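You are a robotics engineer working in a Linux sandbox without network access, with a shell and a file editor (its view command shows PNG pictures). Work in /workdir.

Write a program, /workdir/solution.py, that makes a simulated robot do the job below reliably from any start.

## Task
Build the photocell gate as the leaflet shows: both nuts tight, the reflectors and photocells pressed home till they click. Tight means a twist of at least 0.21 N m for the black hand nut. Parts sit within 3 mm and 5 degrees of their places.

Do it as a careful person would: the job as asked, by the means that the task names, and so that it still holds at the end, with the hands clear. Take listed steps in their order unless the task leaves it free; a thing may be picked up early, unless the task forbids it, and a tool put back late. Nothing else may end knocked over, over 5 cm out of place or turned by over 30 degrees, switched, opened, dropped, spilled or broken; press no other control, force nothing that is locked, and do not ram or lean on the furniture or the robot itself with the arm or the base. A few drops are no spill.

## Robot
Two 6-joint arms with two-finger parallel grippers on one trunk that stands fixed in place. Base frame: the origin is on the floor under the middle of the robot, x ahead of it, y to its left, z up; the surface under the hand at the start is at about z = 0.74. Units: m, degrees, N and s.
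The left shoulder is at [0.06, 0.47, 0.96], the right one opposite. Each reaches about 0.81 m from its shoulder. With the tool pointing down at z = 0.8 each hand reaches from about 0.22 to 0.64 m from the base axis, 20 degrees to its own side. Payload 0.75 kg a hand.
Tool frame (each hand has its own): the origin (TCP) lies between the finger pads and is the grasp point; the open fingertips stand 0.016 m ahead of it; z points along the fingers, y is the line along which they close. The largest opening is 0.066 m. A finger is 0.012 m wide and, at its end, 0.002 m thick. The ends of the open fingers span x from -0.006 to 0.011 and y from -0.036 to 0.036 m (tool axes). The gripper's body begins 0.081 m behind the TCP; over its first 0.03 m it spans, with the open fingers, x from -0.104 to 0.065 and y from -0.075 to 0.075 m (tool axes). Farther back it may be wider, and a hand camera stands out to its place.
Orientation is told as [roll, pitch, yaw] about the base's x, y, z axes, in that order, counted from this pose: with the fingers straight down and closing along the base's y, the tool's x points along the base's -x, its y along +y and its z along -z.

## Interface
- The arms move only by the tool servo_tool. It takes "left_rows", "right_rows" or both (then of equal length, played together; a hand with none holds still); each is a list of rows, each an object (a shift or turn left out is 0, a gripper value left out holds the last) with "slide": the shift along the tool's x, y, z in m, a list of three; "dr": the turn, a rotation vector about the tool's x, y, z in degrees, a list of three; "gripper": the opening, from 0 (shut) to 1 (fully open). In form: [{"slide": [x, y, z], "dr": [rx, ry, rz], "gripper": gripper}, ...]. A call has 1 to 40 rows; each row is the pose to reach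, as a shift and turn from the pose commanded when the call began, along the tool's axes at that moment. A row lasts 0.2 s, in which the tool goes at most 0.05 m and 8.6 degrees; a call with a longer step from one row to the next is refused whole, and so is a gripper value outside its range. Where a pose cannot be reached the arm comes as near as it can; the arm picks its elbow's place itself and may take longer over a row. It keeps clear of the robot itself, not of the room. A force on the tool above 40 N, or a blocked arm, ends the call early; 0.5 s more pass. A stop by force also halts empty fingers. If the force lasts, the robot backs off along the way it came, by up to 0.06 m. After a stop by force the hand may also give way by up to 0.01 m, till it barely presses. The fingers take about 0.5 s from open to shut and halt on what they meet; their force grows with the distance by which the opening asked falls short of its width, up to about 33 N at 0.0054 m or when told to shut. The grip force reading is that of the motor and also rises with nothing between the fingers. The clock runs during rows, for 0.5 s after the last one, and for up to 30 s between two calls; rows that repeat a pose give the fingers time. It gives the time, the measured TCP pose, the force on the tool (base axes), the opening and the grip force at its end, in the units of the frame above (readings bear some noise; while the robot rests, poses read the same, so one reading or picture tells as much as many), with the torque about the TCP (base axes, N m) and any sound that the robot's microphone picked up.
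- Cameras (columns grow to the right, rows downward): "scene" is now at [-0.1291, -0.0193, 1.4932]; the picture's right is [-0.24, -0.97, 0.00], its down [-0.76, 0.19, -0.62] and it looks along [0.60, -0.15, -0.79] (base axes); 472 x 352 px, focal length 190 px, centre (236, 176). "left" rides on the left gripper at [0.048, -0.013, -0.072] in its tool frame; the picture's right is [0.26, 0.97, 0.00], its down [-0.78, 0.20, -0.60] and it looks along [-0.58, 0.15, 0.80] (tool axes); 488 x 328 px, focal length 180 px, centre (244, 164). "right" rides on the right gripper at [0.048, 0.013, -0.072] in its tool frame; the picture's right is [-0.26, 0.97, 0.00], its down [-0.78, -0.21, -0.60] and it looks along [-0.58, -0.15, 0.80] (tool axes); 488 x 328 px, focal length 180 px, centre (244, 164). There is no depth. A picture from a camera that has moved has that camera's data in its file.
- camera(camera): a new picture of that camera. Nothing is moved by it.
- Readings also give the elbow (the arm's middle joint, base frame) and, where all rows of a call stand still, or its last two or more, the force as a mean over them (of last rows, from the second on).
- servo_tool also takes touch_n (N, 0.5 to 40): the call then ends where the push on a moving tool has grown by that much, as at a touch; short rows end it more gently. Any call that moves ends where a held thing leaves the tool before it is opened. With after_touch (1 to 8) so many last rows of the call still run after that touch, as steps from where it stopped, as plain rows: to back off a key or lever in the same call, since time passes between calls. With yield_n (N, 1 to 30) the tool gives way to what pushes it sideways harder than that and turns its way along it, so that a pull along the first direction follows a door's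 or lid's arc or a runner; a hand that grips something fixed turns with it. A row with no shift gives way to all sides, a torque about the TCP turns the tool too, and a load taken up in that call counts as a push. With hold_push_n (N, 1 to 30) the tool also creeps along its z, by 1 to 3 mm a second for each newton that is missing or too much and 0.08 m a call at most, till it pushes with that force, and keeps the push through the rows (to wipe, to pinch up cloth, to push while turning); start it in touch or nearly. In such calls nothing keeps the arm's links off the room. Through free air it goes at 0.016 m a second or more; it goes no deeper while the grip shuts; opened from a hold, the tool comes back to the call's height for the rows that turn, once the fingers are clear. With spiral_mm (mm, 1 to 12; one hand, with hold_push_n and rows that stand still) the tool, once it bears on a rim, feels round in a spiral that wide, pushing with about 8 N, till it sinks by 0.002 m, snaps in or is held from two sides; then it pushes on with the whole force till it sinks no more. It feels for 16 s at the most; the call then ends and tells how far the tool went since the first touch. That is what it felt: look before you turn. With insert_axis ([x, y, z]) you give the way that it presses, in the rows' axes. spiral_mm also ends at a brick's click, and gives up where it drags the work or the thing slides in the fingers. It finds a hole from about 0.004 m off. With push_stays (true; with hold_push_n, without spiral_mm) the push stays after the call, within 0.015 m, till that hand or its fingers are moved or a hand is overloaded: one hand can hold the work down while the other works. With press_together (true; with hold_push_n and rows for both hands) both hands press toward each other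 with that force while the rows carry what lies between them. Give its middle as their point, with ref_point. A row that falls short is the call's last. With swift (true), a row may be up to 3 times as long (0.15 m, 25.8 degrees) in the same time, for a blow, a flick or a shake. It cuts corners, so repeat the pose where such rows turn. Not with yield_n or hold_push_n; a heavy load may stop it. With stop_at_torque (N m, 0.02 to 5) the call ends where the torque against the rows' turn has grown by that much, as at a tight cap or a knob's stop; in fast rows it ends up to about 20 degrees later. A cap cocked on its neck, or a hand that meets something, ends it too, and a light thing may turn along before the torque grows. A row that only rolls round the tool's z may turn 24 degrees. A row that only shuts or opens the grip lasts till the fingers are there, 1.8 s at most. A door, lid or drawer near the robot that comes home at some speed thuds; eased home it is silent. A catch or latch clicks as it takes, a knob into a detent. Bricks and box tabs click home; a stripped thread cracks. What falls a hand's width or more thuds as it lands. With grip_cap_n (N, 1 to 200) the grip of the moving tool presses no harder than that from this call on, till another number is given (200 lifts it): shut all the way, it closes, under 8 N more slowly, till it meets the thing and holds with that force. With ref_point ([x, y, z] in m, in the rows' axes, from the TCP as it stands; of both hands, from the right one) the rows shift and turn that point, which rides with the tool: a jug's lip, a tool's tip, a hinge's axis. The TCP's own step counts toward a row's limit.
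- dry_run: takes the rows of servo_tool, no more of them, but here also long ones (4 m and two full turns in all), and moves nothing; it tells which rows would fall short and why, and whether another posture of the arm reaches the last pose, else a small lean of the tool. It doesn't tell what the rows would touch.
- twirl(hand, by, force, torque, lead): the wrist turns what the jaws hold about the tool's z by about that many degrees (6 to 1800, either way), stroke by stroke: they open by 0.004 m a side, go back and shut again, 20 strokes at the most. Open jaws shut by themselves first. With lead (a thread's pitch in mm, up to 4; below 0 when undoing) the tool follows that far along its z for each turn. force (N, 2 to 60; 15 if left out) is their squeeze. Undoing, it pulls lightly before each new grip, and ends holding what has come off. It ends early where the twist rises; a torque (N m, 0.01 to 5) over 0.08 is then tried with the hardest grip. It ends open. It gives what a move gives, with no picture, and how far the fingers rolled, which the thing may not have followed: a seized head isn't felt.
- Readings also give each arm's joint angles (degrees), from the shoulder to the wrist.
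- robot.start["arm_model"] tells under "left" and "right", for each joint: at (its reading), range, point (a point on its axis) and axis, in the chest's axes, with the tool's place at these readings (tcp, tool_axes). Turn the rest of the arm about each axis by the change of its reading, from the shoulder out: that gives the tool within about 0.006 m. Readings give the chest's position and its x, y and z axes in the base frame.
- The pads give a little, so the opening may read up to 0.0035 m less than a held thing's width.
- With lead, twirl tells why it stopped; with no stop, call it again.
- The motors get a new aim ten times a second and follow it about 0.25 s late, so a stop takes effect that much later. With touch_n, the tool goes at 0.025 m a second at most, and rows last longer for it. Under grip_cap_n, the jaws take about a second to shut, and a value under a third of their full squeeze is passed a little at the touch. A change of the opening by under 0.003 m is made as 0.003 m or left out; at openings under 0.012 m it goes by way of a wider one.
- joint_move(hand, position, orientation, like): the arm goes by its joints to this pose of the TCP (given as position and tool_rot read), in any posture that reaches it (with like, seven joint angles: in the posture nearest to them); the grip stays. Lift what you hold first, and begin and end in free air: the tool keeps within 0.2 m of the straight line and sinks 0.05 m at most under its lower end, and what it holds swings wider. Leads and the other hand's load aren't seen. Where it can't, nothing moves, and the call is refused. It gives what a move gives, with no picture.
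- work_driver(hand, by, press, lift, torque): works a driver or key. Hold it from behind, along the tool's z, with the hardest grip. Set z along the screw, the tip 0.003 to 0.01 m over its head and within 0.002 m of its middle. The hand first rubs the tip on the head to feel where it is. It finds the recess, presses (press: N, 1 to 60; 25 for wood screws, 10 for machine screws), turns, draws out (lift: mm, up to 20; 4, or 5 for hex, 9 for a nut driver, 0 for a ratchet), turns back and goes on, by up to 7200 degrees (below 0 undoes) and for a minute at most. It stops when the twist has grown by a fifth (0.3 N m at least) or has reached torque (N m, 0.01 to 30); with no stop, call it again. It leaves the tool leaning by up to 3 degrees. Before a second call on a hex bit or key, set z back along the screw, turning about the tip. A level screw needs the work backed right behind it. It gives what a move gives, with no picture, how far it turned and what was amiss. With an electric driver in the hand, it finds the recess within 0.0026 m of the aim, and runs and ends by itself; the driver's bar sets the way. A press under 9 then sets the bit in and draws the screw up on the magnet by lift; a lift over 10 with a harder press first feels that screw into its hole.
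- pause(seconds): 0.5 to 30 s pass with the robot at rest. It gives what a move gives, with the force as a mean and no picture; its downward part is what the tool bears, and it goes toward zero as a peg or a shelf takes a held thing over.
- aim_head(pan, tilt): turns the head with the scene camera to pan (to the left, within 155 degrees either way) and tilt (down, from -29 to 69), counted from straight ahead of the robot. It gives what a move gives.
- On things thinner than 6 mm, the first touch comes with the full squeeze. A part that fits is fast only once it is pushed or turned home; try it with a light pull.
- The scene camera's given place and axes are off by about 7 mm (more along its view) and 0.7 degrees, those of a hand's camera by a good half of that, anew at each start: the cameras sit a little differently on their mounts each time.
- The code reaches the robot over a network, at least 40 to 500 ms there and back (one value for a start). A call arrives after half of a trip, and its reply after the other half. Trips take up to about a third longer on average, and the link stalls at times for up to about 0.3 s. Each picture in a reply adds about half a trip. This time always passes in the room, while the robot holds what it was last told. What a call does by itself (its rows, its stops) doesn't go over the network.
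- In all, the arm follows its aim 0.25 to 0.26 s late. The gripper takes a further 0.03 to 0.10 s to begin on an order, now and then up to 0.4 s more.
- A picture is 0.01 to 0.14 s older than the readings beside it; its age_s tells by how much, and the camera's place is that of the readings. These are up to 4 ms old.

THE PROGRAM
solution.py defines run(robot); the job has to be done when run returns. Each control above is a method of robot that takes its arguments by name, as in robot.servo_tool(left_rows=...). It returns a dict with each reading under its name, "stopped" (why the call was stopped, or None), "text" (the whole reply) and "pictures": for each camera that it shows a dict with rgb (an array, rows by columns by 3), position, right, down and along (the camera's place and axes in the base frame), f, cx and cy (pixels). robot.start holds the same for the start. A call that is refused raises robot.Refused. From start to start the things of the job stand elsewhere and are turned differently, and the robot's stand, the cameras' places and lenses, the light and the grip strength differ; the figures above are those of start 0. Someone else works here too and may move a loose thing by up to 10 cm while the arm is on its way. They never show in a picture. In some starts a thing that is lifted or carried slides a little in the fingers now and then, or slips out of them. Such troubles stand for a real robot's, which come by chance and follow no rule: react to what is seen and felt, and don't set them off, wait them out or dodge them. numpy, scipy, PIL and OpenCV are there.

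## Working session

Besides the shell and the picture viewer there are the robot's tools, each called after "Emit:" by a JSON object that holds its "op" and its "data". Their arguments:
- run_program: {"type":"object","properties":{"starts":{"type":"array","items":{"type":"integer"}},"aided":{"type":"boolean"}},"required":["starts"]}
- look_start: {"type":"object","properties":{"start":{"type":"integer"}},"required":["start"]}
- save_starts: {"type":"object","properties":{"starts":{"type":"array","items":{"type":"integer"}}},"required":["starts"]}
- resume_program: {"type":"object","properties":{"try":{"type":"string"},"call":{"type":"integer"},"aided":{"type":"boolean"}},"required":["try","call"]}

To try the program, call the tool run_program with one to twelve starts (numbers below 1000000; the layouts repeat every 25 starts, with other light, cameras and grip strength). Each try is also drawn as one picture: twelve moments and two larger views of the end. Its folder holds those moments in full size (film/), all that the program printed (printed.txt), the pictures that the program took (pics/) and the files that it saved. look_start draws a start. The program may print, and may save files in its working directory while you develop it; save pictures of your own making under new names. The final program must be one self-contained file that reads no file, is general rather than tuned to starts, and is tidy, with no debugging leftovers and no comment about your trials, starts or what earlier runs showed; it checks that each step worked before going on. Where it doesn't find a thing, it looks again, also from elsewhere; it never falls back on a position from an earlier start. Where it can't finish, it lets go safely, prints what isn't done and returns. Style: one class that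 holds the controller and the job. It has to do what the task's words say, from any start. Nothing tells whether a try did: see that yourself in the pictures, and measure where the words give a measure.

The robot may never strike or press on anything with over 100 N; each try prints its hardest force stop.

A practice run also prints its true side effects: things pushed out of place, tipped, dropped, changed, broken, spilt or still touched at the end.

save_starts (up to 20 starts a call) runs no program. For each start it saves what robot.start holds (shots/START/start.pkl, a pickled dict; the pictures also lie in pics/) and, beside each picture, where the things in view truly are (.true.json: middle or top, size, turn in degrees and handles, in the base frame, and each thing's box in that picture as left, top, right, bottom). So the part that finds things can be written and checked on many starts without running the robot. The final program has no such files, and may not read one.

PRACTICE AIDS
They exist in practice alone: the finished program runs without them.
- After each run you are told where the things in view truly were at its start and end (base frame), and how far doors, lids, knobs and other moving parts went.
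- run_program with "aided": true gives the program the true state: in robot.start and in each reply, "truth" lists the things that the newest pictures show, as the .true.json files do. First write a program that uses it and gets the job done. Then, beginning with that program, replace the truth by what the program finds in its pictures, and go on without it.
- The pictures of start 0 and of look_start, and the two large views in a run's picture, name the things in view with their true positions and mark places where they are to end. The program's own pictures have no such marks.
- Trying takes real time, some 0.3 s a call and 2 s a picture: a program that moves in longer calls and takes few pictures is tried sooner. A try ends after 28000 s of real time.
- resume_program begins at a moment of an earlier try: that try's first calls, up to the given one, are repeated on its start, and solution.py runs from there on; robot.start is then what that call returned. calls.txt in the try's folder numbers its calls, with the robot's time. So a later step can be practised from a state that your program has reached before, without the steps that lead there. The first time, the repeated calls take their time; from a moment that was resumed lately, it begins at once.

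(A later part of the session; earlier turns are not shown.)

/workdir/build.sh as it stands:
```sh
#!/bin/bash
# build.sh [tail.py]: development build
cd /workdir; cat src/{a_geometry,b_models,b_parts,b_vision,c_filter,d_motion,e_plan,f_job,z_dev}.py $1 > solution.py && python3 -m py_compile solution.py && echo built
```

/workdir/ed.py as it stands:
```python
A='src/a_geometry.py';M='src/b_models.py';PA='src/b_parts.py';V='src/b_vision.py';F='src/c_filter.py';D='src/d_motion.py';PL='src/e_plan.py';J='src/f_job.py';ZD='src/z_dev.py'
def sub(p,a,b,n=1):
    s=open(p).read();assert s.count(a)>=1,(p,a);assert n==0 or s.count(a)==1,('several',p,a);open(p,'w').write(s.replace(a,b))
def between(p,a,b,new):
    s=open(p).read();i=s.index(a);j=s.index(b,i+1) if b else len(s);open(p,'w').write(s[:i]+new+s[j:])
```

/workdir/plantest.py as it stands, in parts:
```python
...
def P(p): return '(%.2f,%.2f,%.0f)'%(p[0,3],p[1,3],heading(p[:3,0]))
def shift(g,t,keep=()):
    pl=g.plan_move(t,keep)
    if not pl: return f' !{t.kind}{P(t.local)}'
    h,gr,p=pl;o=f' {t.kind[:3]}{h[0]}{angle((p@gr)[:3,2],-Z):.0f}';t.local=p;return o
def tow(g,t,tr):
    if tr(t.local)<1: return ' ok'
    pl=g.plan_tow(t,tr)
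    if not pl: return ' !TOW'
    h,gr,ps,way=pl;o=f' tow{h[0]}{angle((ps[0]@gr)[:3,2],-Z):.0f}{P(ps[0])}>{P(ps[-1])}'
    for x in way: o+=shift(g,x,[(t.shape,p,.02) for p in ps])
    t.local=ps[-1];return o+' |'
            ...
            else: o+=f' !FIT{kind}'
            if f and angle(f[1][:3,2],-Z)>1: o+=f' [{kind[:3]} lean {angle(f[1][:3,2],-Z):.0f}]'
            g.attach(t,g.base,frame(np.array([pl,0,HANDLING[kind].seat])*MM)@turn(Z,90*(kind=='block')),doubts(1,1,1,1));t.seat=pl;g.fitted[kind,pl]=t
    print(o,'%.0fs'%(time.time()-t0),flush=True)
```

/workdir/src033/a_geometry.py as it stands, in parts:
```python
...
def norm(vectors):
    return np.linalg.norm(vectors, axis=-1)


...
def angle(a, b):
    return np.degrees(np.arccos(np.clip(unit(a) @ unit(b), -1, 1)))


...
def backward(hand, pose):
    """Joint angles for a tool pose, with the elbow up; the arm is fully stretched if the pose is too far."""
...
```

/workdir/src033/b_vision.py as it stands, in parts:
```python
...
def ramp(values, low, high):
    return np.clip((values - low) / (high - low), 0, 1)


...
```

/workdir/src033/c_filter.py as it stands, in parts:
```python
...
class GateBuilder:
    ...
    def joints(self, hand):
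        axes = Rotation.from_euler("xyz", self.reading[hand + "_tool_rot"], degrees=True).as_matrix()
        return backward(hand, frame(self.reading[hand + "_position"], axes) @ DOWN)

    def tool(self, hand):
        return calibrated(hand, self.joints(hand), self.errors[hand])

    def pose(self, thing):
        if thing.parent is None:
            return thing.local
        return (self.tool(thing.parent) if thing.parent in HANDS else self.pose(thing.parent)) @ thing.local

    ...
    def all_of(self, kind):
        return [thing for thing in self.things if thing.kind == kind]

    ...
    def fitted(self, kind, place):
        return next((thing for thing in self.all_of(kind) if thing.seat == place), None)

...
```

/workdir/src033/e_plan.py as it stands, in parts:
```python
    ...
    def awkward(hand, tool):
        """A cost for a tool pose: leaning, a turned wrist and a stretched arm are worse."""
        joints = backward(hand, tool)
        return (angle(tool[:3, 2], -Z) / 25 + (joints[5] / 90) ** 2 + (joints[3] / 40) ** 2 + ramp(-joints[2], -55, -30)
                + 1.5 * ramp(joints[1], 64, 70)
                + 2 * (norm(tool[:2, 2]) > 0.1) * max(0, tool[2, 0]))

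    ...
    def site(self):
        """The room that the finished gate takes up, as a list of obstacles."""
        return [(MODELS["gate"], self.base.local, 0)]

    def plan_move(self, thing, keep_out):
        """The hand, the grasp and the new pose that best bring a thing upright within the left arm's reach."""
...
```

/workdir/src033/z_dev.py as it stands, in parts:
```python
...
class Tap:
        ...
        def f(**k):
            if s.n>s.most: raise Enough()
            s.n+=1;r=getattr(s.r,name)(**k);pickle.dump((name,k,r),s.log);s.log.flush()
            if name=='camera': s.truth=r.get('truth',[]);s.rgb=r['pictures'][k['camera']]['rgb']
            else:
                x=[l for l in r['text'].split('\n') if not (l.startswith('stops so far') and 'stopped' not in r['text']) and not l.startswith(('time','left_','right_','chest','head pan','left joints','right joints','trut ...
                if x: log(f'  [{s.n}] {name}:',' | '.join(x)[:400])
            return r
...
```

```bash
cd /workdir && export OMP_NUM_THREADS=1 OPENBLAS_NUM_THREADS=1 && ./build.sh && cat off.py && (timeout 270 python3 plantest.py 0 1 2 3 4 5 6 7 8 9 10 11 12 > /tmp/p_old1.txt 2>&1 & timeout 270 python3 plantest.py 13 14 15 16 17 18 19 20 21 22 23 24 > /tmp/p_old2.txt 2>&1; wait); cat /tmp/p_old1.txt /tmp/p_old2.txt; cat /tmp/st.py
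```

```text
built
# offline replay of logged pictures through the filter
import os,pickle,sys,time,numpy as np,cv2
cv2.setNumThreads(1)
src=''.join(open(f'/workdir/{os.environ.get("SRC","src")}/{f}.py').read() for f in('a_geometry','b_models','b_parts','b_vision','c_filter','d_motion','e_plan','f_job') if os.path.exists(f'/workdir/src/{f}.py'))
os.makedirs(f'/tmp/g{os.getpid()}',exist_ok=True);open(f'/tmp/g{os.getpid()}/gate_src.py','w').write(src);sys.path.insert(0,f'/tmp/g{os.getpid()}')
from gate_src import *
import gate_src as G
from mont import mont
np.set_printoptions(linewidth=200,suppress=True,precision=2)
NAME={'gate base':'base','gate post':'post','guide block':'block','cross bar':'bar','black hand nut':'nut','barrel photocell':'photocell','reflector':'reflector','leaflet':'leaflet'}
class Fake:
    def __init__(s,pics,last): s.start=dict(last,pictures=pics)
    def camera(s,camera): return {'pictures':{camera:s.pic}}
def draw(g,view,rgb,scale=2):
    m=cv2.resize(rgb[...,::-1],None,fx=scale,fy=scale,interpolation=cv2.INTER_CUBIC);L=[]
    for t,pose,e in g.outlines(view,g.things):
        col=(255,255,0) if g.fits(t.fit) else (255,0,255)
        for u in e.pixels: cv2.circle(m,tuple(int(round(((a+.5)*scale-.5)*16)) for a in u),8,col,-1,cv2.LINE_AA,4)
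        L.append((e.pixels.mean(0)*scale,t))
    flip=view.camera!='scene'
    if flip: m=m[::-1,::-1].copy()
    for u,t in L:
        if flip: u=np.array(m.shape[1::-1])-u
        if t.fit: cv2.putText(m,f'{t.kind[:3]} {t.fit.match*100:.0f} {t.fit.fill*100:.0f}',(int(u[0])+8,int(u[1])+25),0,.4,(0,255,255),1,cv2.LINE_AA)
    return m
def load(s):
    pics,L=pickle.load(open(f'/workdir/runs/009_start{s}/log.pkl','rb'));L=[e for e in L if e['k']=='pic']
    truth={(t['name'],tuple(t['centre'])):t for e in L for t in e['truth']}
    r=Fake(pics,L[0]['last']);return r,GateBuilder(r),L,list(truth.values())
def report(g,truth):
    out=[];used=set()
    for t in truth:
        c=[x for x in g.all_of(NAME[t['name']]) if norm(g.middle(x)-t['centre'])<.04]
        if not c: out.append(f"MISSING {t['name']} {t['centre']}");continue
        x=min(c,key=lambda x:norm(g.middle(x)-t['centre']));used.add(id(x));out.append(f"{x.kind[:3]}{np.round((g.middle(x)-t['centre'])*1e3).astype(int)}")
    for x in g.things:
        if id(x) not in used and x.kind not in FIXED: out.append(f"EXTRA {x.kind} {np.round(g.middle(x)*1e3).astype(int)} t{x.trust}")
    return ' '.join(out)+' '+' '.join(f'{x.kind}{np.round(g.middle(x)*1e3).astype(int)}t{x.trust}' for x in g.things if x.kind in('rack','stand'))
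if __name__=='__main__':
    for s in map(int,sys.argv[1:]):
        r,g,L,truth=load(s);ims=[];t0=time.time()
        for e in L:
            r.pic=e['pic'];g.reading=e['last'];v=g.look(e['h']);ims.append(draw(g,v,e['pic']['rgb']))
        print(s,'%.1fs'%(time.time()-t0),report(g,truth))
        pickle.dump(ims,open(f'/tmp/ims{s}.pkl','wb'))
Traceback (most recent call last):
  File "/workdir/plantest.py", line 37, in <module>
    g=world(s);t0=time.time();o=f'{s}:'+tow(g,g.base,g.base_trouble)
  File "/workdir/plantest.py", line 22, in world
    g.base=g.all_of('base')[0];return g
    ^^^^^^
AttributeError: property 'base' of 'GateBuilder' object has no setter
Traceback (most recent call last):
  File "/workdir/plantest.py", line 37, in <module>
    g=world(s);t0=time.time();o=f'{s}:'+tow(g,g.base,g.base_trouble)
  File "/workdir/plantest.py", line 22, in world
    g.base=g.all_of('base')[0];return g
    ^^^^^^
AttributeError: property 'base' of 'GateBuilder' object has no setter
import glob,re,pickle,numpy as np
np.set_printoptions(linewidth=220,suppress=True,precision=1)
rows=[]
for d in sorted(glob.glob('runs/027_*')+glob.glob('runs/03[0235]_*')):
    M={}
    with open(d+'/moves.pkl','rb') as f:
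        while True:
            try: m=pickle.load(f);M[m[0]]=m
            except EOFError: break
    cur=None
    for l in open(d+'/log.txt'):
        m=re.search(r'^\[(\d+) .*pick (\w+) (\w+) .* lean (\d+)',l)
        if m: cur=dict(n=int(m[1]),hand=m[2],kind=m[3],lean=int(m[4]),stops=0,settle=0,run=d[5:]);continue
        if not cur: continue
        if 'passed its limit' in l: cur['stops']+=1
        m=re.search(r'settle (\d) .*-> \[(.*)\]',l)
        if m: cur['settle']=np.linalg.norm(np.array(m[2].split(),float))
        h=re.search(r'^\[(\d+) .*holds .* off \[(.*?)\]',l)
        if h or 'SETBACK' in l:
            if h or 'close well' in l:
                end=int(h[1]) if h else cur['n']+14
                Q=[M[k][5] for k in range(cur['n']+1,end+1) if k in M and M[k][1]==cur['hand']];q=max(Q,key=lambda q:q[1])
                off=np.array(h[2].split(),float) if h else np.full(6,np.nan)
                rows.append((q[2],q[1],cur['lean'],cur['stops'],cur['settle'],not h,np.hypot(off[0],off[2])))
            cur=None
R=np.array(rows,float)
for a,b in((0,31),(31,34),(34,37),(37,40),(40,45),(45,55),(55,70),(70,200)):
    S=R[(R[:,0]>=a)&(R[:,0]<b)]
    if len(S): print(f'elbow {a}-{b}: n {len(S)} shoulder {S[:,1].mean():.0f} lean {S[:,2].mean():.0f} stops {S[:,3].sum():.0f} unsettled {np.mean(S[:,4]>3):.2f} failed {S[:,5].sum():.0f} in-hand {np.nanmean(S[:,6]):.1f}')
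S=R[R[:,2]>=35];print('lean>=35',len(S),'failed',S[:,5].sum(),'in-hand %.1f'%np.nanmean(S[:,6]),'max lean',S[:,2].max())
```

```bash
cd /workdir && export OMP_NUM_THREADS=1 OPENBLAS_NUM_THREADS=1 && cat src/c_filter.py | head -120; grep -n "def fitted" -A6 src/*.py; grep -n "def base" -B2 -A6 src/c_filter.py
```

```text
# ---------------------------------------------------------------- the job

DEG = np.pi / 180
ARM_DOUBT = np.r_[[2 * DEG] * 6, [5 * MM] * 3, 0.5 * DEG, 0.5 * DEG, 0, [0.7 * MM] * 3, [0.3 * DEG] * 3]
LOCAL_DOUBT = np.repeat([0.5 * MM, 0.15 * DEG], 3)
SCENE_DOUBT = np.repeat([7 * MM, 0.7 * DEG], 3)
UPRIGHT, ON_SIDE, ON_END, UPSIDE_DOWN = np.eye(4), turn(X, 90), turn(Y, 90), turn(X, 180)
# A photocell that lies rocks on its collar, and mostly stays with its tip down by this angle.
DIP = 5.5
# For each kind: how many there are, the colour that shows it, where that colour lies on it, the least and the most
# of it (square millimetres), and its resting poses with the turn after which they repeat.
KINDS = {
    "leaflet": Record(count=1, colour=GREY, spot=(0, 35, 70), area=(8000, 2e5), rests=[(UPRIGHT, 360)]),
    "base": Record(count=1, colour=BLUE, spot=(0, 0, 12), area=(3000, 35000), rests=[(UPRIGHT, 180)]),
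    "stand": Record(count=1, colour=BLACK, spot=(0, 0, 5), area=(800, 6000), rests=[(UPRIGHT, 180)]),
    "rack": Record(count=1, colour=BLACK, spot=(0, 0, 22), area=(2500, 16000), rests=[(UPRIGHT, 180)]),
    "bar": Record(count=1, colour=GREY, spot=(0, 0, 8), area=(1500, 16000), rests=[(UPRIGHT, 180)]),
    "block": Record(count=2, colour=GREEN, spot=(0, 0, 15), area=(400, 5500), rests=[(UPRIGHT, 180), (ON_SIDE, 180), (ON_END, 180)]),
    "reflector": Record(count=3, colour=RED, spot=(0, 0, 7), area=(200, 1600), rests=[(UPRIGHT, 0), (ON_SIDE, 180)]),
    "photocell": Record(count=3, colour=ORANGE, spot=(0, 0, 8), area=(30, 700), rests=[(UPRIGHT, 0), (turn(X, 90 - DIP), 360)]),
    "nut": Record(count=2, colour=BLACK, spot=(0, 0, 8), area=(250, 1800), rests=[(UPRIGHT, 0), (ON_SIDE, 180)]),
    "post": Record(count=2, colour=GREY, spot=(0, 0, 56), area=(500, 3500), rests=[(ON_SIDE, 360), (UPRIGHT, 90)]),
}
FIXED = ("leaflet", "rack", "stand")
# Parts that look much the same either way round: their length, and for the round ones a circle on their ends that is
# lighter than a limit on top (the nut's brass ring) or darker than it below (the reflector's hole).
ENDS = {"post": Record(length=114), "nut": Record(length=16.4, circle=11, limit=0.35),
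        "reflector": Record(length=14.6, circle=3, limit=-0.3)}
# For each kind, in millimetres: its width between the fingers and their opening around it, the turn after which it
# looks the same, the heights at which it is gripped, the leans of the hand with which it can be fitted, the height of
# its seat on the base, how far it goes on from where it first touches, and how much of that shows that it is going on.
HANDLING = {
    "reflector": Record(width=30, opening=44, period=15, heights=(12.3, 14), leans=(0,), seat=14, depth=6, sure=3.5),
    "post": Record(width=15, opening=29, period=90, heights=(85, 100), leans=range(0, -50, -11), seat=13.7, depth=24, sure=8),
    "block": Record(width=28, opening=48, period=180, heights=(25,), leans=(0, -10, -20), seat=38, depth=89, sure=8),
    "bar": Record(width=32, opening=46, period=180, heights=(10.5, 13, 15.8), leans=(0, -10, -20, -30), seat=127, depth=30, sure=17),
    "nut": Record(width=30, opening=44, period=15, heights=(11.5, 14), leans=(0,), seat=142, depth=15, sure=4),
    "photocell": Record(width=18, opening=32, period=15, heights=(57,), leans=(0,), seat=101.5, depth=40, sure=8),
    "base": Record(width=30, opening=44, period=90, heights=(26,)),
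}
STEPS = [(kind, place) for kind, places in (
    ("reflector", PEG_PLACES), ("post", POST_PLACES), ("block", POST_PLACES), ("bar", (0,)), ("nut", POST_PLACES),
    ("photocell", PEG_PLACES)) for place in places]
CLICKING = ("reflector", "photocell")
# Where a part is tried in turn if it does not go on, along and across the base.
SHIFTS = [0.85 * MM * np.sqrt(k) * np.array([np.cos(2.4 * k), np.sin(2.4 * k)]) for k in (0, 0, *range(2, 16))]
# Parts that hide their places from the camera, and from how far aside (tool axes) those places are first looked at.
LOOK_FROM = {"bar": (0.06, -0.035, 0), "nut": (-0.03, 0, 0), "block": (0, 0, 0)}
# Parts whose foot is seen from one side only, and by how much that misleads along the tool's x.
AIM_OFF = {"photocell": -1.2 * MM, "reflector": 0.5 * MM}
PAD = np.array([3, 0, 10]) * MM
# How a thing may sit in the fingers after a grip, and how it may slide there later, with the odds against that.
GRIP_DOUBT = np.array([1.2 * MM, 0.4 * MM, 1.5 * MM, 1 * DEG, 0.8 * DEG, 0.6 * DEG])
SLIPS = [(odds, swing, np.array([slide * MM, 0.1 * MM, slide * MM, roll * DEG, sway * DEG, 0.1 * DEG]))
         for odds, swing, slide, roll, sway in [(0, 0, 0.4, 0.3, 0.5), (5, 0, 3, 1, 5), (10, 0, 8, 1.5, 12)]
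         + [(16, swing, 6, 1.5, 12) for swing in (-30, 30, -60, 60, -90, 90)]]
HOVER, STUD = 0.045, 0.03
FULL_GRIP, LIGHT_GRIP = 200, 12
# Twists in N m beyond the wrist's friction: what is aimed at, and the least that counts as tight with a margin.
TWIST, LEAST_TWIST = 0.34, 0.28
STROKE = 158
TABLE_POINTS = [np.array([x, y, TABLE]) for x, y in (
    (0.32, 0.05), (0.58, 0.05), (0.66, 0.3), (0.36, 0.3), (0.72, 0.2), (0.4, 0.5), (0.62, 0.48), (0.25, 0.2))]
HANDOVER = np.array([0.29, -0.01])
PARK = {"left": frame([0.3, 0.45, 1.03]) @ DOWN, "right": frame([0.3, -0.45, 1.03]) @ DOWN}
SAG = np.array([0, -1.05, -0.55, 0, 0, 0])
FRICTION = np.array([0.25, 0.65, 0.45, 0.12, 0.05, 0.25])
STIFFNESS = np.array([3.3, 3.3, 3.3, 0.9, 0.9, 0.21])
LEAST_STEP = np.array([0.05, 0.1, 0.1, 0.04, 0.04, 0.3])
JOINT_SPARE = np.array([3, 0.6, 6, 8, 4, 14])


class Setback(Exception):
    """A step did not work out and has to be begun again."""


def doubts(slide, rise, tilt, spin):
    """Standard deviations of a pose, from millimetres and degrees."""
    return np.r_[np.array([slide, slide, rise]) * MM, np.array([tilt, tilt, spin]) * DEG]


def resting_doubts(pose, slide):
    """Doubts about a thing that rests at a pose: only an upright one on the table is sure to be level."""
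    return doubts(slide, 0.3, 0.1, 3) if pose[2, 2] > 0.9999 and pose[2, 3] < TABLE + 2 * MM else doubts(slide, 2, 4, 4)


def shimmers(kind, pose):
    """Tells whether a thing is a lying photocell: it mirrors the table, so its outline is easily mistaken."""
    return kind == "photocell" and pose[2, 2] < 0.7


def on_table(kind, pose):
    return lifted(pose, 0.5 * MM - over_table(MODELS[kind], pose))


def reversed_pose(kind, pose):
    return pose @ frame(Z * ENDS[kind].length * MM) @ UPSIDE_DOWN


def seat_pose(kind, place):
    return frame(np.array([place, 0, HANDLING[kind].seat]) * MM) @ turn(Z, 90 * (kind == "block"))


def grasp_at(place, spin, lean, roll=0, aside=0):
    """The tool's pose in a part's frame with the pads at a place in it."""
    return frame(np.array(place) * MM) @ turn(Z, spin) @ turn(X, roll) @ turn(Y, lean) @ DOWN @ frame(-PAD - X * aside * MM)


@lru_cache(None)
def grasp_set(kind, purpose):
    """Grasps with their costs, to fit a part, to move it, or (given a place along it) to tow it."""
    handling, towing = HANDLING[kind], purpose in POST_PLACES
    leans = handling.leans if purpose == "fit" else range(-50, 1, 5) if towing else range(-180, 180, 5)
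    rolls = (0, -7, 7, -14, 14) if towing and kind == "bar" else (0,)
    asides = (0, 3, 6) if purpose == "move" else (-PAD[0] / MM,) if kind == "nut" else (0,)
    heights = handling.heights + ((7.5, 4) if purpose == "move" and kind in ("reflector", "nut") else ())
    grasps = [(min(abs(height - handling.heights[0]) / 4, 1.5) + abs(roll) / 7 + aside / 2,
               grasp_at((purpose if towing else 0, 0, height), spin, lean, roll, aside))
              for height, spin, lean, roll, aside in grid(heights, range(0, 360, handling.period), leans, rolls, asides)]
    if kind == "block" and purpose == "move":
src/c_filter.py:192:    def fitted(self, kind, place):
src/c_filter.py-193-        return next((thing for thing in self.all_of(kind) if thing.seat == place), None)
src/c_filter.py-194-
src/c_filter.py-195-    def missing(self):
src/c_filter.py-196-        return [kind for kind in HANDLING if sum(thing.trust > 0 for thing in self.all_of(kind)) < KINDS[kind].count]
src/c_filter.py-197-
src/c_filter.py-198-    def add(self, kind, parent, local, spread):
185-
186-    @property
187:    def base(self):
188-        for base in self.all_of("base"):
189-            return base
190-        raise Setback("the base is not found")
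191-
192-    def fitted(self, kind, place):
193-        return next((thing for thing in self.all_of(kind) if thing.seat == place), None)
```

```bash
cd /workdir && export OMP_NUM_THREADS=1 OPENBLAS_NUM_THREADS=1 && python3 - <<'E'
from ed import *
p='plantest.py'
sub(p,"g.base=g.all_of('base')[0];return g","return g")
sub(p,";g.fitted[kind,pl]=t","")
sub(p,"""o=f' {t.kind[:3]}{h[0]}{angle((p@gr)[:3,2],-Z):.0f}';t.local=p""","""o=f' {t.kind[:3]}{h[0]}{angle((t.local@gr)[:3,2],-Z):.0f}e{backward(h,t.local@gr)[2]:.0f}>{angle((p@gr)[:3,2],-Z):.0f}e{backward(h,p@gr)[2]:.0f}';t.local=p""")
sub(p,"""{angle((ps[0]@gr)[:3,2],-Z):.0f}{P(ps[0])}""","""{angle((ps[0]@gr)[:3,2],-Z):.0f}e{backward(h,ps[0]@gr)[2]:.0f}{P(ps[0])}""")
sub(p,"""if f and angle(f[1][:3,2],-Z)>1: o+=f' [{kind[:3]} lean {angle(f[1][:3,2],-Z):.0f}]'""","""if f and (angle(f[1][:3,2],-Z)>1 or backward('left',g.pose(t)@f[1])[2]<42): o+=f' [{kind[:3]} {angle(f[1][:3,2],-Z):.0f}e{backward("left",g.pose(t)@f[1])[2]:.0f}]'""")
E
(timeout 500 python3 plantest.py 0 1 2 3 4 5 6 7 8 9 10 11 12 > /tmp/p_old1.txt 2>&1 & timeout 500 python3 plantest.py 13 14 15 16 17 18 19 20 21 22 23 24 > /tmp/p_old2.txt 2>&1; wait); cat /tmp/p_old1.txt /tmp/p_old2.txt; grep -n "JOINT_LOW\b.*=\|JOINT_HIGH.*=\|def ramp" -A1 src/a_geometry.py
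```

```text
Traceback (most recent call last):
  File "/workdir/plantest.py", line 48, in <module>
    o+=(x:=tow(g,t,g.bar_trouble) if kind=='bar' and g.bar_trouble(t.local)>2.5 else shift(g,t))
                                                                                     ~~~~~^^^^^
  File "/workdir/plantest.py", line 25, in shift
    pl=g.plan_move(t,keep)
  File "/tmp/g12126/gate_src.py", line 1378, in plan_move
    spots = self.free_spots(thing, obstacles + keep_out)
                                   ~~~~~~~~~~^~~~~~~~~~
TypeError: can only concatenate list (not "tuple") to list
Traceback (most recent call last):
  File "/workdir/plantest.py", line 48, in <module>
    o+=(x:=tow(g,t,g.bar_trouble) if kind=='bar' and g.bar_trouble(t.local)>2.5 else shift(g,t))
                                                                                     ~~~~~^^^^^
  File "/workdir/plantest.py", line 25, in shift
    pl=g.plan_move(t,keep)
  File "/tmp/g12127/gate_src.py", line 1378, in plan_move
    spots = self.free_spots(thing, obstacles + keep_out)
                                   ~~~~~~~~~~^~~~~~~~~~
TypeError: can only concatenate list (not "tuple") to list
106:JOINT_LOW, JOINT_HIGH = np.array([-100, -40, 22, -120, 8, -170]), np.array([100, 70, 160, 120, 122, 170])
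107-CAMERA = {hand: frame([0.048, 0.013 * side, -0.072], Rotation.from_matrix(np.transpose(
```

```bash
cd /workdir && export OMP_NUM_THREADS=1 OPENBLAS_NUM_THREADS=1 && python3 - <<'E'
from ed import *
p='plantest.py'
sub(p,"pl=g.plan_move(t,keep)","pl=g.plan_move(t,list(keep) or g.site())")
E
(timeout 500 python3 plantest.py 0 1 2 3 4 5 6 7 8 9 10 11 12 > /tmp/p_old1.txt 2>&1 & timeout 500 python3 plantest.py 13 14 15 16 17 18 19 20 21 22 23 24 > /tmp/p_old2.txt 2>&1; wait); cat /tmp/p_old1.txt /tmp/p_old2.txt; grep -n "def ramp" -A3 src/*.py
```

```text
0: towl0e68(0.47,0.03,-90)>(0.39,0.36,-76) | T0.0 refr0e120>0e72 refr0e133>0e72 towr31e44(0.61,0.05,77)>(0.52,0.13,26) | nutr0e79>0e57 nutr10e46>10e69 phor0e131>0e56 phor0e88>0e56 phor0e70>0e56 18s
1: towl10e50(0.42,0.05,20)>(0.36,0.27,88) blol0e116>0e103 | T0.0 refr5e115>5e57 refr0e96>0e65 refr30e46>30e99 [blo 10e49] towl30e46(0.62,0.04,-82)>(0.51,0.13,-52) | nutr0e68>0e65 nutr0e45>0e65 phor0e91>0e56 phor0e140>0e56 phor15e47>15e74 phol38e77>55e55 11s
2: towl0e68(0.47,0.02,-90)>(0.36,0.34,-70) blol0e129>0e117 | T0.0 refr5e64>5e53 refr15e78>15e61 towl10e40(0.60,0.03,104)>(0.48,0.09,137) | [nut 0e37] nutr30e46>30e81 phor0e111>0e56 phor0e89>0e56 5s
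3: towl15e41(0.41,0.05,-3)>(0.38,0.26,69) blol0e71>0e97 | T0.0 refr0e76>0e65 refr0e117>0e65 refr5e84>5e72 [blo 10e135] towl15e43(0.61,0.06,-81)>(0.53,0.08,-51) | [bar 10e45] nutr5e50>5e72 nutr35e39>35e54 phor0e104>0e64 phor20e49>20e90 phor0e73>0e64 10s
4: towl0e80(0.37,0.14,23)>(0.37,0.26,62) blol0e118>0e97 | T0.0 refr0e55>0e65 refr0e81>0e65 refr0e88>0e65 [blo 20e39] towr35e50(0.60,0.06,74)>(0.49,0.09,30) phor10e46>10e78 | nutl15e48>15e86 nutr10e97>10e45 phor0e97>0e64 phor10e53>10e68 12s
5: towl0e58(0.49,0.02,-95)>(0.37,0.22,-63) barl0e114>0e126 | T0.0 refr5e109>5e53 refr20e46>20e76 refr5e78>5e53 nutr0e128>0e65 nutr0e97>0e65 phor0e92>0e64 phol20e45>20e117 phor35e43>35e99 6s
6: towl0e105(0.36,0.05,110)>(0.34,0.27,98) | T0.0 refl15e53>15e85 refr0e108>0e65 refr25e34>25e95 towl24e33(0.64,0.03,-92)>(0.40,0.04,-21) | nutr10e45>10e79 nutr0e86>0e65 phor0e48>0e56 phor0e96>0e56 phor15e54>15e78 12s
7: towl0e76(0.46,0.07,80)>(0.36,0.34,110) | T0.0 refr0e96>0e57 refr0e134>0e57 refr0e87>0e57 towl5e41(0.59,0.08,-88)>(0.49,0.10,-50) | nutr0e107>0e57 nutr0e111>0e57 phor0e46>0e56 phor15e53>15e64 phor50e42>50e61 5s
8: towl0e65(0.49,0.03,-88)>(0.36,0.34,-67) | T0.0 refr0e111>0e61 refr0e100>0e61 refr0e136>0e61 [blo 20e47] towl10e42(0.59,0.06,-87)>(0.47,0.08,-46) | nutr0e53>0e53 phor0e109>0e61 [pho 0e33] phor0e62>0e56 4s
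9: towl5e75(0.49,0.06,-93)>(0.36,0.34,-67) blol0e107>0e103 | T0.0 refr0e87>0e48 refr0e132>0e48 [blo 20e100] towl10e41(0.59,0.06,-86)>(0.48,0.08,-46) | nutr25e40>25e56 phor0e74>0e56 phor0e95>0e56 phor0e115>0e56 7s
10: ok T0.0 refr0e116>0e57 refr0e61>0e57 !reflector(0.75,-0.27,-108) [blo 20e35] nutr15e54>15e65 nutr0e59>0e57 phol20e46>20e93 phor0e131>0e56 phor20e53>20e72 4s
11: towl0e72(0.47,0.04,-88)>(0.39,0.38,-75) blol5e85>5e86 blol0e102>0e103 | T0.0 refr0e110>0e57 refr0e80>0e57 towl12e42(0.59,0.07,-98)>(0.48,0.09,-54) | nutr0e72>0e57 nutr0e77>0e57 phor0e101>0e56 phor0e45>0e56 phor20e47>20e60 11s
12: towl0e109(0.39,0.09,-55)>(0.35,0.32,-76) | T0.0 refr0e76>0e57 refr20e40>20e72 refr0e63>0e57 [blo 10e42] towl20e44(0.58,0.04,-90)>(0.52,0.10,-68) | [bar 10e55] nutr15e107>15e79 nutr0e98>0e57 phor0e74>0e56 phor0e134>0e56 phor45e42>45e72 15s
13: towl0e57(0.48,-0.01,-86)>(0.37,0.36,-73) phol0e70>0e79 | T0.0 refr0e92>0e76 refr0e115>0e76 refr15e83>15e93 towl5e41(0.58,0.07,-90)>(0.47,0.08,-48) | nutr0e78>0e76 nutr45e45>45e54 phor0e105>0e56 phor20e41>20e60 10s
14: towl0e69(0.47,0.03,-91)>(0.36,0.34,-69) | T0.0 refr5e56>5e42 refr10e37>10e49 refr20e52>20e57 towr35e50(0.59,0.05,77)>(0.51,0.12,31) | nutr0e93>0e57 nutr0e80>0e57 phor0e79>0e56 phor0e72>0e56 phor0e100>0e56 16s
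15: towl0e117(0.33,0.11,94)>(0.32,0.27,93) | T0.0 refr5e55>5e72 refr40e45>40e72 refr15e50>15e85 [bar 20e52] nutr0e50>0e65 nutr0e100>0e65 phor0e81>0e64 phor0e77>0e64 phor0e91>0e64 6s
16: towl0e58(0.45,-0.02,-96)>(0.37,0.34,-76) blol0e115>0e85 blol0e106>0e112 | T0.0 refr0e111>0e57 refr0e76>0e57 towl21e43(0.62,0.04,-86)>(0.47,0.07,-37) | nutr0e127>0e57 nutr0e79>0e57 phor0e104>0e56 phor0e88>0e56 phor15e44>15e64 7s
17: towl20e54(0.42,-0.09,-167)>(0.32,0.26,111) blol0e54>0e121 | T0.8 refr0e106>0e65 refr5e50>5e72 [pos 11e53] [pos 11e62] towl25e48(0.64,0.04,-74)>(0.53,0.14,-51) | nutr0e77>0e65 nutr0e68>0e65 phor20e48>20e90 phor15e50>15e84 phor50e44>50e61 6s
18: towl0e63(0.37,0.06,-152)>(0.36,0.27,-100) blol0e112>0e97 | T0.0 refr0e93>0e57 refr45e50>45e54 refr0e97>0e57 blor0e69>0e65 towl20e44(0.58,0.04,-90)>(0.50,0.12,-65) | nutr0e46>0e57 nutr0e102>0e57 phor0e86>0e56 phor0e60>0e56 phor30e45>30e92 5s
19: towl5e54(0.39,0.10,178)>(0.35,0.26,-117) blol0e102>0e103 blol0e107>0e135 | T0.0 refr0e92>0e69 towl17e34(0.60,0.05,-106)>(0.49,0.10,-62) | nutr0e86>0e69 nutr0e111>0e69 phor5e56>5e60 phor0e67>0e64 phor20e45>20e81 12s
20: towl0e92(0.36,0.03,82)>(0.37,0.25,86) blol0e105>0e97 blol0e120>0e131 | T0.0 refr0e94>0e65 refr0e82>0e65 refr0e53>0e65 nutr5e45>5e72 nutr15e79>15e85 phor0e104>0e64 phor35e40>35e98 phor20e50>20e90 7s
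21: towl0e97(0.42,0.09,-10)>(0.36,0.22,-46) blol0e110>0e102 | T0.0 refr5e47>5e61 refr0e87>0e57 refr0e109>0e57 towr0e94(0.34,-0.24,80)>(0.30,-0.05,100) | nutr0e55>0e57 nutr10e45>10e69 phor0e75>0e56 phor0e108>0e56 phor40e41>40e85 6s
22: towl0e65(0.48,0.06,-100)>(0.36,0.32,-67) blol0e116>0e102 | T0.9 refr0e119>0e48 refr0e63>0e48 blol28e34>28e101 towl20e44(0.58,0.04,-90)>(0.44,0.05,-40) | nutr5e116>5e41 nutr15e46>15e65 [pho 0e32] phor0e84>0e56 phor0e73>0e56 10s
23: towl0e61(0.38,0.11,9)>(0.37,0.26,63) | T0.0 refr5e54>5e72 refr15e63>15e85 refr0e110>0e65 towl5e45(0.58,0.08,-90)>(0.48,0.09,-53) | nutr0e83>0e65 nutr30e45>30e99 phor0e94>0e64 phor0e67>0e64 phol25e38>25e99 6s
24: towl20e108(0.37,0.28,177)>(0.37,0.35,-151) blol0e121>0e72 | T0.1 refr0e79>0e65 refr5e54>5e72 refr10e39>10e79 [blo 10e47] nutr5e45>5e61 nutr0e110>0e57 phor0e75>0e56 phor0e118>0e56 phor0e85>0e56 9s
src/b_vision.py:3:def ramp(values, low, high):
src/b_vision.py-4-    return np.clip((values - low) / (high - low), 0, 1)
src/b_vision.py-5-
src/b_vision.py-6-
```

```bash
cd /workdir && export OMP_NUM_THREADS=1 OPENBLAS_NUM_THREADS=1 && python3 /tmp/st.py; python3 - <<'E'
from ed import *
sub(PL,"""(joints[3] / 40) ** 2 + ramp(-joints[2], -55, -30)
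                + 1.5 * ramp(joints[1], 64, 70)
                + 2 * (norm(tool[:2, 2]) > 0.1) * max(0, tool[2, 0]))""","""(joints[3] / 40) ** 2 + ramp(-joints[2], -55, -30)
                + 2 * ramp(-joints[2], -44, -32) + 1.5 * ramp(joints[1], 64, 70)
                + 2 * (norm(tool[:2, 2]) > 0.1) * max(0, tool[2, 0]))""")
E
(timeout 500 python3 plantest.py 0 1 2 3 4 5 6 7 8 9 10 11 12 > /tmp/p_new1.txt 2>&1 & timeout 500 python3 plantest.py 13 14 15 16 17 18 19 20 21 22 23 24 > /tmp/p_new2.txt 2>&1; wait); python3 - <<'E'
import re
o=open('/tmp/p_old1.txt').read().splitlines()+open('/tmp/p_old2.txt').read().splitlines()
n=open('/tmp/p_new1.txt').read().splitlines()+open('/tmp/p_new2.txt').read().splitlines()
for a,b in zip(o,n):
    A,B=a.split()[:-1],b.split()[:-1]
    print(A[0],[x for x in A if x not in B],'=>',[x for x in B if x not in A], 'low:',[x for x in B if any(int(e)<40 for e in re.findall(r'e(\d+)',x))])
E
```

```text
elbow 0-31: n 2 shoulder 69 lean 20 stops 0 unsettled 0.00 failed 0 in-hand 0.8
elbow 31-34: n 13 shoulder 67 lean 16 stops 5 unsettled 0.31 failed 3 in-hand 3.2
elbow 34-37: n 8 shoulder 66 lean 29 stops 0 unsettled 0.25 failed 1 in-hand 1.6
elbow 37-40: n 8 shoulder 66 lean 10 stops 0 unsettled 0.12 failed 0 in-hand 2.1
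elbow 40-45: n 41 shoulder 63 lean 20 stops 0 unsettled 0.02 failed 0 in-hand 1.7
elbow 45-55: n 121 shoulder 59 lean 10 stops 0 unsettled 0.04 failed 1 in-hand 1.9
elbow 55-70: n 334 shoulder 49 lean 1 stops 0 unsettled 0.01 failed 0 in-hand 2.1
elbow 70-200: n 501 shoulder 38 lean 1 stops 0 unsettled 0.01 failed 0 in-hand 1.8
lean>=35 25 failed 1.0 in-hand 3.5 max lean 50.0
0: [] => [] low: []
1: [] => [] low: []
2: ['towl10e40(0.60,0.03,104)>(0.48,0.09,137)'] => ['towl15e49(0.60,0.03,104)>(0.45,0.08,145)'] low: ['0e37]']
3: ['towl15e41(0.41,0.05,-3)>(0.38,0.26,69)', 'towl15e43(0.61,0.06,-81)>(0.53,0.08,-51)'] => ['towl20e49(0.41,0.05,-3)>(0.38,0.26,69)', 'towl20e49(0.61,0.06,-81)>(0.53,0.08,-51)'] low: ['nutr35e39>35e54']
4: [] => [] low: ['20e39]']
5: [] => [] low: []
6: [] => [] low: ['refr25e34>25e95', 'towl24e33(0.64,0.03,-92)>(0.40,0.04,-21)']
7: [] => [] low: []
8: [] => [] low: ['0e33]']
9: ['towl10e41(0.59,0.06,-86)>(0.48,0.08,-46)', 'nutr25e40>25e56'] => ['towl15e47(0.59,0.06,-86)>(0.46,0.07,-40)', 'nutr30e50>30e58'] low: []
10: [] => [] low: ['20e35]']
11: ['towl12e42(0.59,0.07,-98)>(0.48,0.09,-54)'] => ['towl17e45(0.59,0.07,-98)>(0.48,0.09,-54)'] low: []
12: ['10e42]'] => ['20e57]'] low: []
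13: ['towl5e41(0.58,0.07,-90)>(0.47,0.08,-48)', 'phor20e41>20e60'] => ['towl10e46(0.58,0.07,-90)>(0.47,0.08,-48)', 'phor20e46>20e60'] low: []
14: ['refr5e56>5e42'] => ['refr0e50>0e85'] low: ['refr10e37>10e49']
15: [] => [] low: []
16: ['phor15e44>15e64'] => ['phor20e54>20e72'] low: []
17: [] => [] low: []
18: [] => [] low: []
19: ['towl17e34(0.60,0.05,-106)>(0.49,0.10,-62)', 'nutr0e86>0e69', 'nutr0e111>0e69', 'phor0e67>0e64'] => ['towr30e45(0.60,0.05,-106)>(0.52,0.13,-154)', 'phor0e67>0e84', 'nutr25e110>25e53', 'nutr0e111>0e58'] low: []
20: [] => [] low: []
21: [] => [] low: []
22: ['blol28e34>28e101', 'nutr5e116>5e41'] => ['blol33e41>33e102', 'nutr5e116>5e43'] low: ['0e32]']
23: ['phol25e38>25e99'] => ['phol30e49>30e103'] low: []
24: ['refr10e39>10e79'] => ['refr15e50>15e85'] low: []
```

```bash
cd /workdir && sed -e 's/rows.append((q\[2\]/(q[2]<40 and print(cur["run"],cur["hand"],cur["kind"],cur["lean"],"elbow %.0f"%q[2],"stops",cur["stops"],"settle %.1f"%cur["settle"],"FAILED" if not h else off)); rows.append((q[2]/' /tmp/st.py > /tmp/st2.py && python3 /tmp/st2.py | head -40
```

```text
027_start50 right nut 5 elbow 35 stops 0 settle 0.8 [0.2 0.1 0.5 1.1 0.1 0. ]
027_start60 left block 20 elbow 35 stops 0 settle 0.0 [-0.1  0.1 -1.2 -0.2 -0.2 -0.1]
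027_start69 left bar 0 elbow 33 stops 0 settle 0.0 [-1.1  0.  -0.5 -0.1  0.2 -0.4]
027_start71 right photocell 35 elbow 35 stops 0 settle 2.4 [ 0.6 -0.1  2.4  0.3  0.1 -0.1]
030_start72 left block 29 elbow 33 stops 0 settle 0.0 [ -4.3   0.3   0.8 -14.1   3.3 -14.9]
030_start72 left photocell 0 elbow 34 stops 0 settle 0.0 [ 0.2  0.2 -0.   1.5 -0.1 -0. ]
030_start77 left nut 0 elbow 39 stops 0 settle 0.5 [-0.5 -0.1 -0.5  0.8  0.3 -0.1]
030_start79 left block 20 elbow 31 stops 0 settle 1.8 [-0.   0.2  0.4  0.5 -0.  -0.4]
030_start83 left photocell 0 elbow 33 stops 0 settle 0.0 [-0.9  0.1 -1.8 -0.7  0.  -0. ]
030_start89 right reflector 10 elbow 38 stops 0 settle 0.0 [ 0.9  0.1  1.9 -0.4 -0.2 -0.1]
032_start1005 right photocell 30 elbow 35 stops 0 settle 14.1 FAILED
032_start1005 right photocell 30 elbow 33 stops 0 settle 4.0 [-3.8 -0.1 -1.4 -0.  -0.4 -0. ]
032_start114 right reflector 10 elbow 38 stops 0 settle 0.0 [-0.5 -0.  -1.5 -0.1 -0.4 -0. ]
032_start117 right photocell 45 elbow 36 stops 0 settle 0.0 [ 0.9 -0.2  0.7 -0.2  0.2  0.1]
032_start118 right photocell 25 elbow 35 stops 0 settle 1.9 [ 0.9 -0.3  0.3  0.1  0.3 -0. ]
032_start126 right reflector 25 elbow 39 stops 0 settle 0.0 [-0.3 -0.1 -2.3 -0.3  0.8 -0. ]
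032_start126 left block 0 elbow 34 stops 0 settle 1.7 [-1.7  0.4  0.3 -1.4 -1.8  0. ]
033_start120 right photocell 35 elbow 36 stops 0 settle 3.0 [-3.4 -0.3 -0.6 -1.7  0.2  0.4]
033_start121 right photocell 35 elbow 33 stops 0 settle 5.0 FAILED
033_start121 right photocell 35 elbow 36 stops 0 settle 0.0 [-1.4 -0.2 -0.3 -0.6 -0.   0.2]
033_start122 left block 28 elbow 33 stops 0 settle 5.9 [  5.8   0.2   1.5 -20.8   2.3 -14.2]
033_start122 left photocell 0 elbow 33 stops 0 settle 2.9 [-1.4  0.2 -2.1  1.  -0.4  0.1]
033_start123 left bar 20 elbow 32 stops 2 settle 0.0 FAILED
033_start123 left bar 20 elbow 31 stops 2 settle 0.0 FAILED
033_start123 left bar 20 elbow 32 stops 1 settle 0.0 [ 4.9 -0.1 -5.5 -1.2  0.4 -0.6]
033_start125 left bar 0 elbow 38 stops 0 settle 4.7 [ 0.5  0.  -3.7 -0.7 -0.2  0.2]
033_start127 left nut 0 elbow 38 stops 0 settle 1.8 [-1.2 -0.1  0.6 -1.  -0.7 -0.1]
033_start129 left block 20 elbow 30 stops 0 settle 0.0 [-0.6  0.3 -1.  -0.1 -0.3 -0.2]
033_start129 left photocell 30 elbow 38 stops 0 settle 0.0 [-0.8 -0.  -2.2  0.8 -1.2 -0.2]
033_start130 right photocell 30 elbow 31 stops 0 settle 3.1 [-1.9 -0.1 -1.6 -1.  -0.   0.1]
033_start131 right nut 5 elbow 40 stops 0 settle 2.2 [ 0.4 -0.1 -2.6  0.6  0.9  0.2]
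elbow 0-31: n 2 shoulder 69 lean 20 stops 0 unsettled 0.00 failed 0 in-hand 0.8
elbow 31-34: n 13 shoulder 67 lean 16 stops 5 unsettled 0.31 failed 3 in-hand 3.2
elbow 34-37: n 8 shoulder 66 lean 29 stops 0 unsettled 0.25 failed 1 in-hand 1.6
elbow 37-40: n 8 shoulder 66 lean 10 stops 0 unsettled 0.12 failed 0 in-hand 2.1
elbow 40-45: n 41 shoulder 63 lean 20 stops 0 unsettled 0.02 failed 0 in-hand 1.7
elbow 45-55: n 121 shoulder 59 lean 10 stops 0 unsettled 0.04 failed 1 in-hand 1.9
elbow 55-70: n 334 shoulder 49 lean 1 stops 0 unsettled 0.01 failed 0 in-hand 2.1
elbow 70-200: n 501 shoulder 38 lean 1 stops 0 unsettled 0.01 failed 0 in-hand 1.8
lean>=35 25 failed 1.0 in-hand 3.5 max lean 50.0
```

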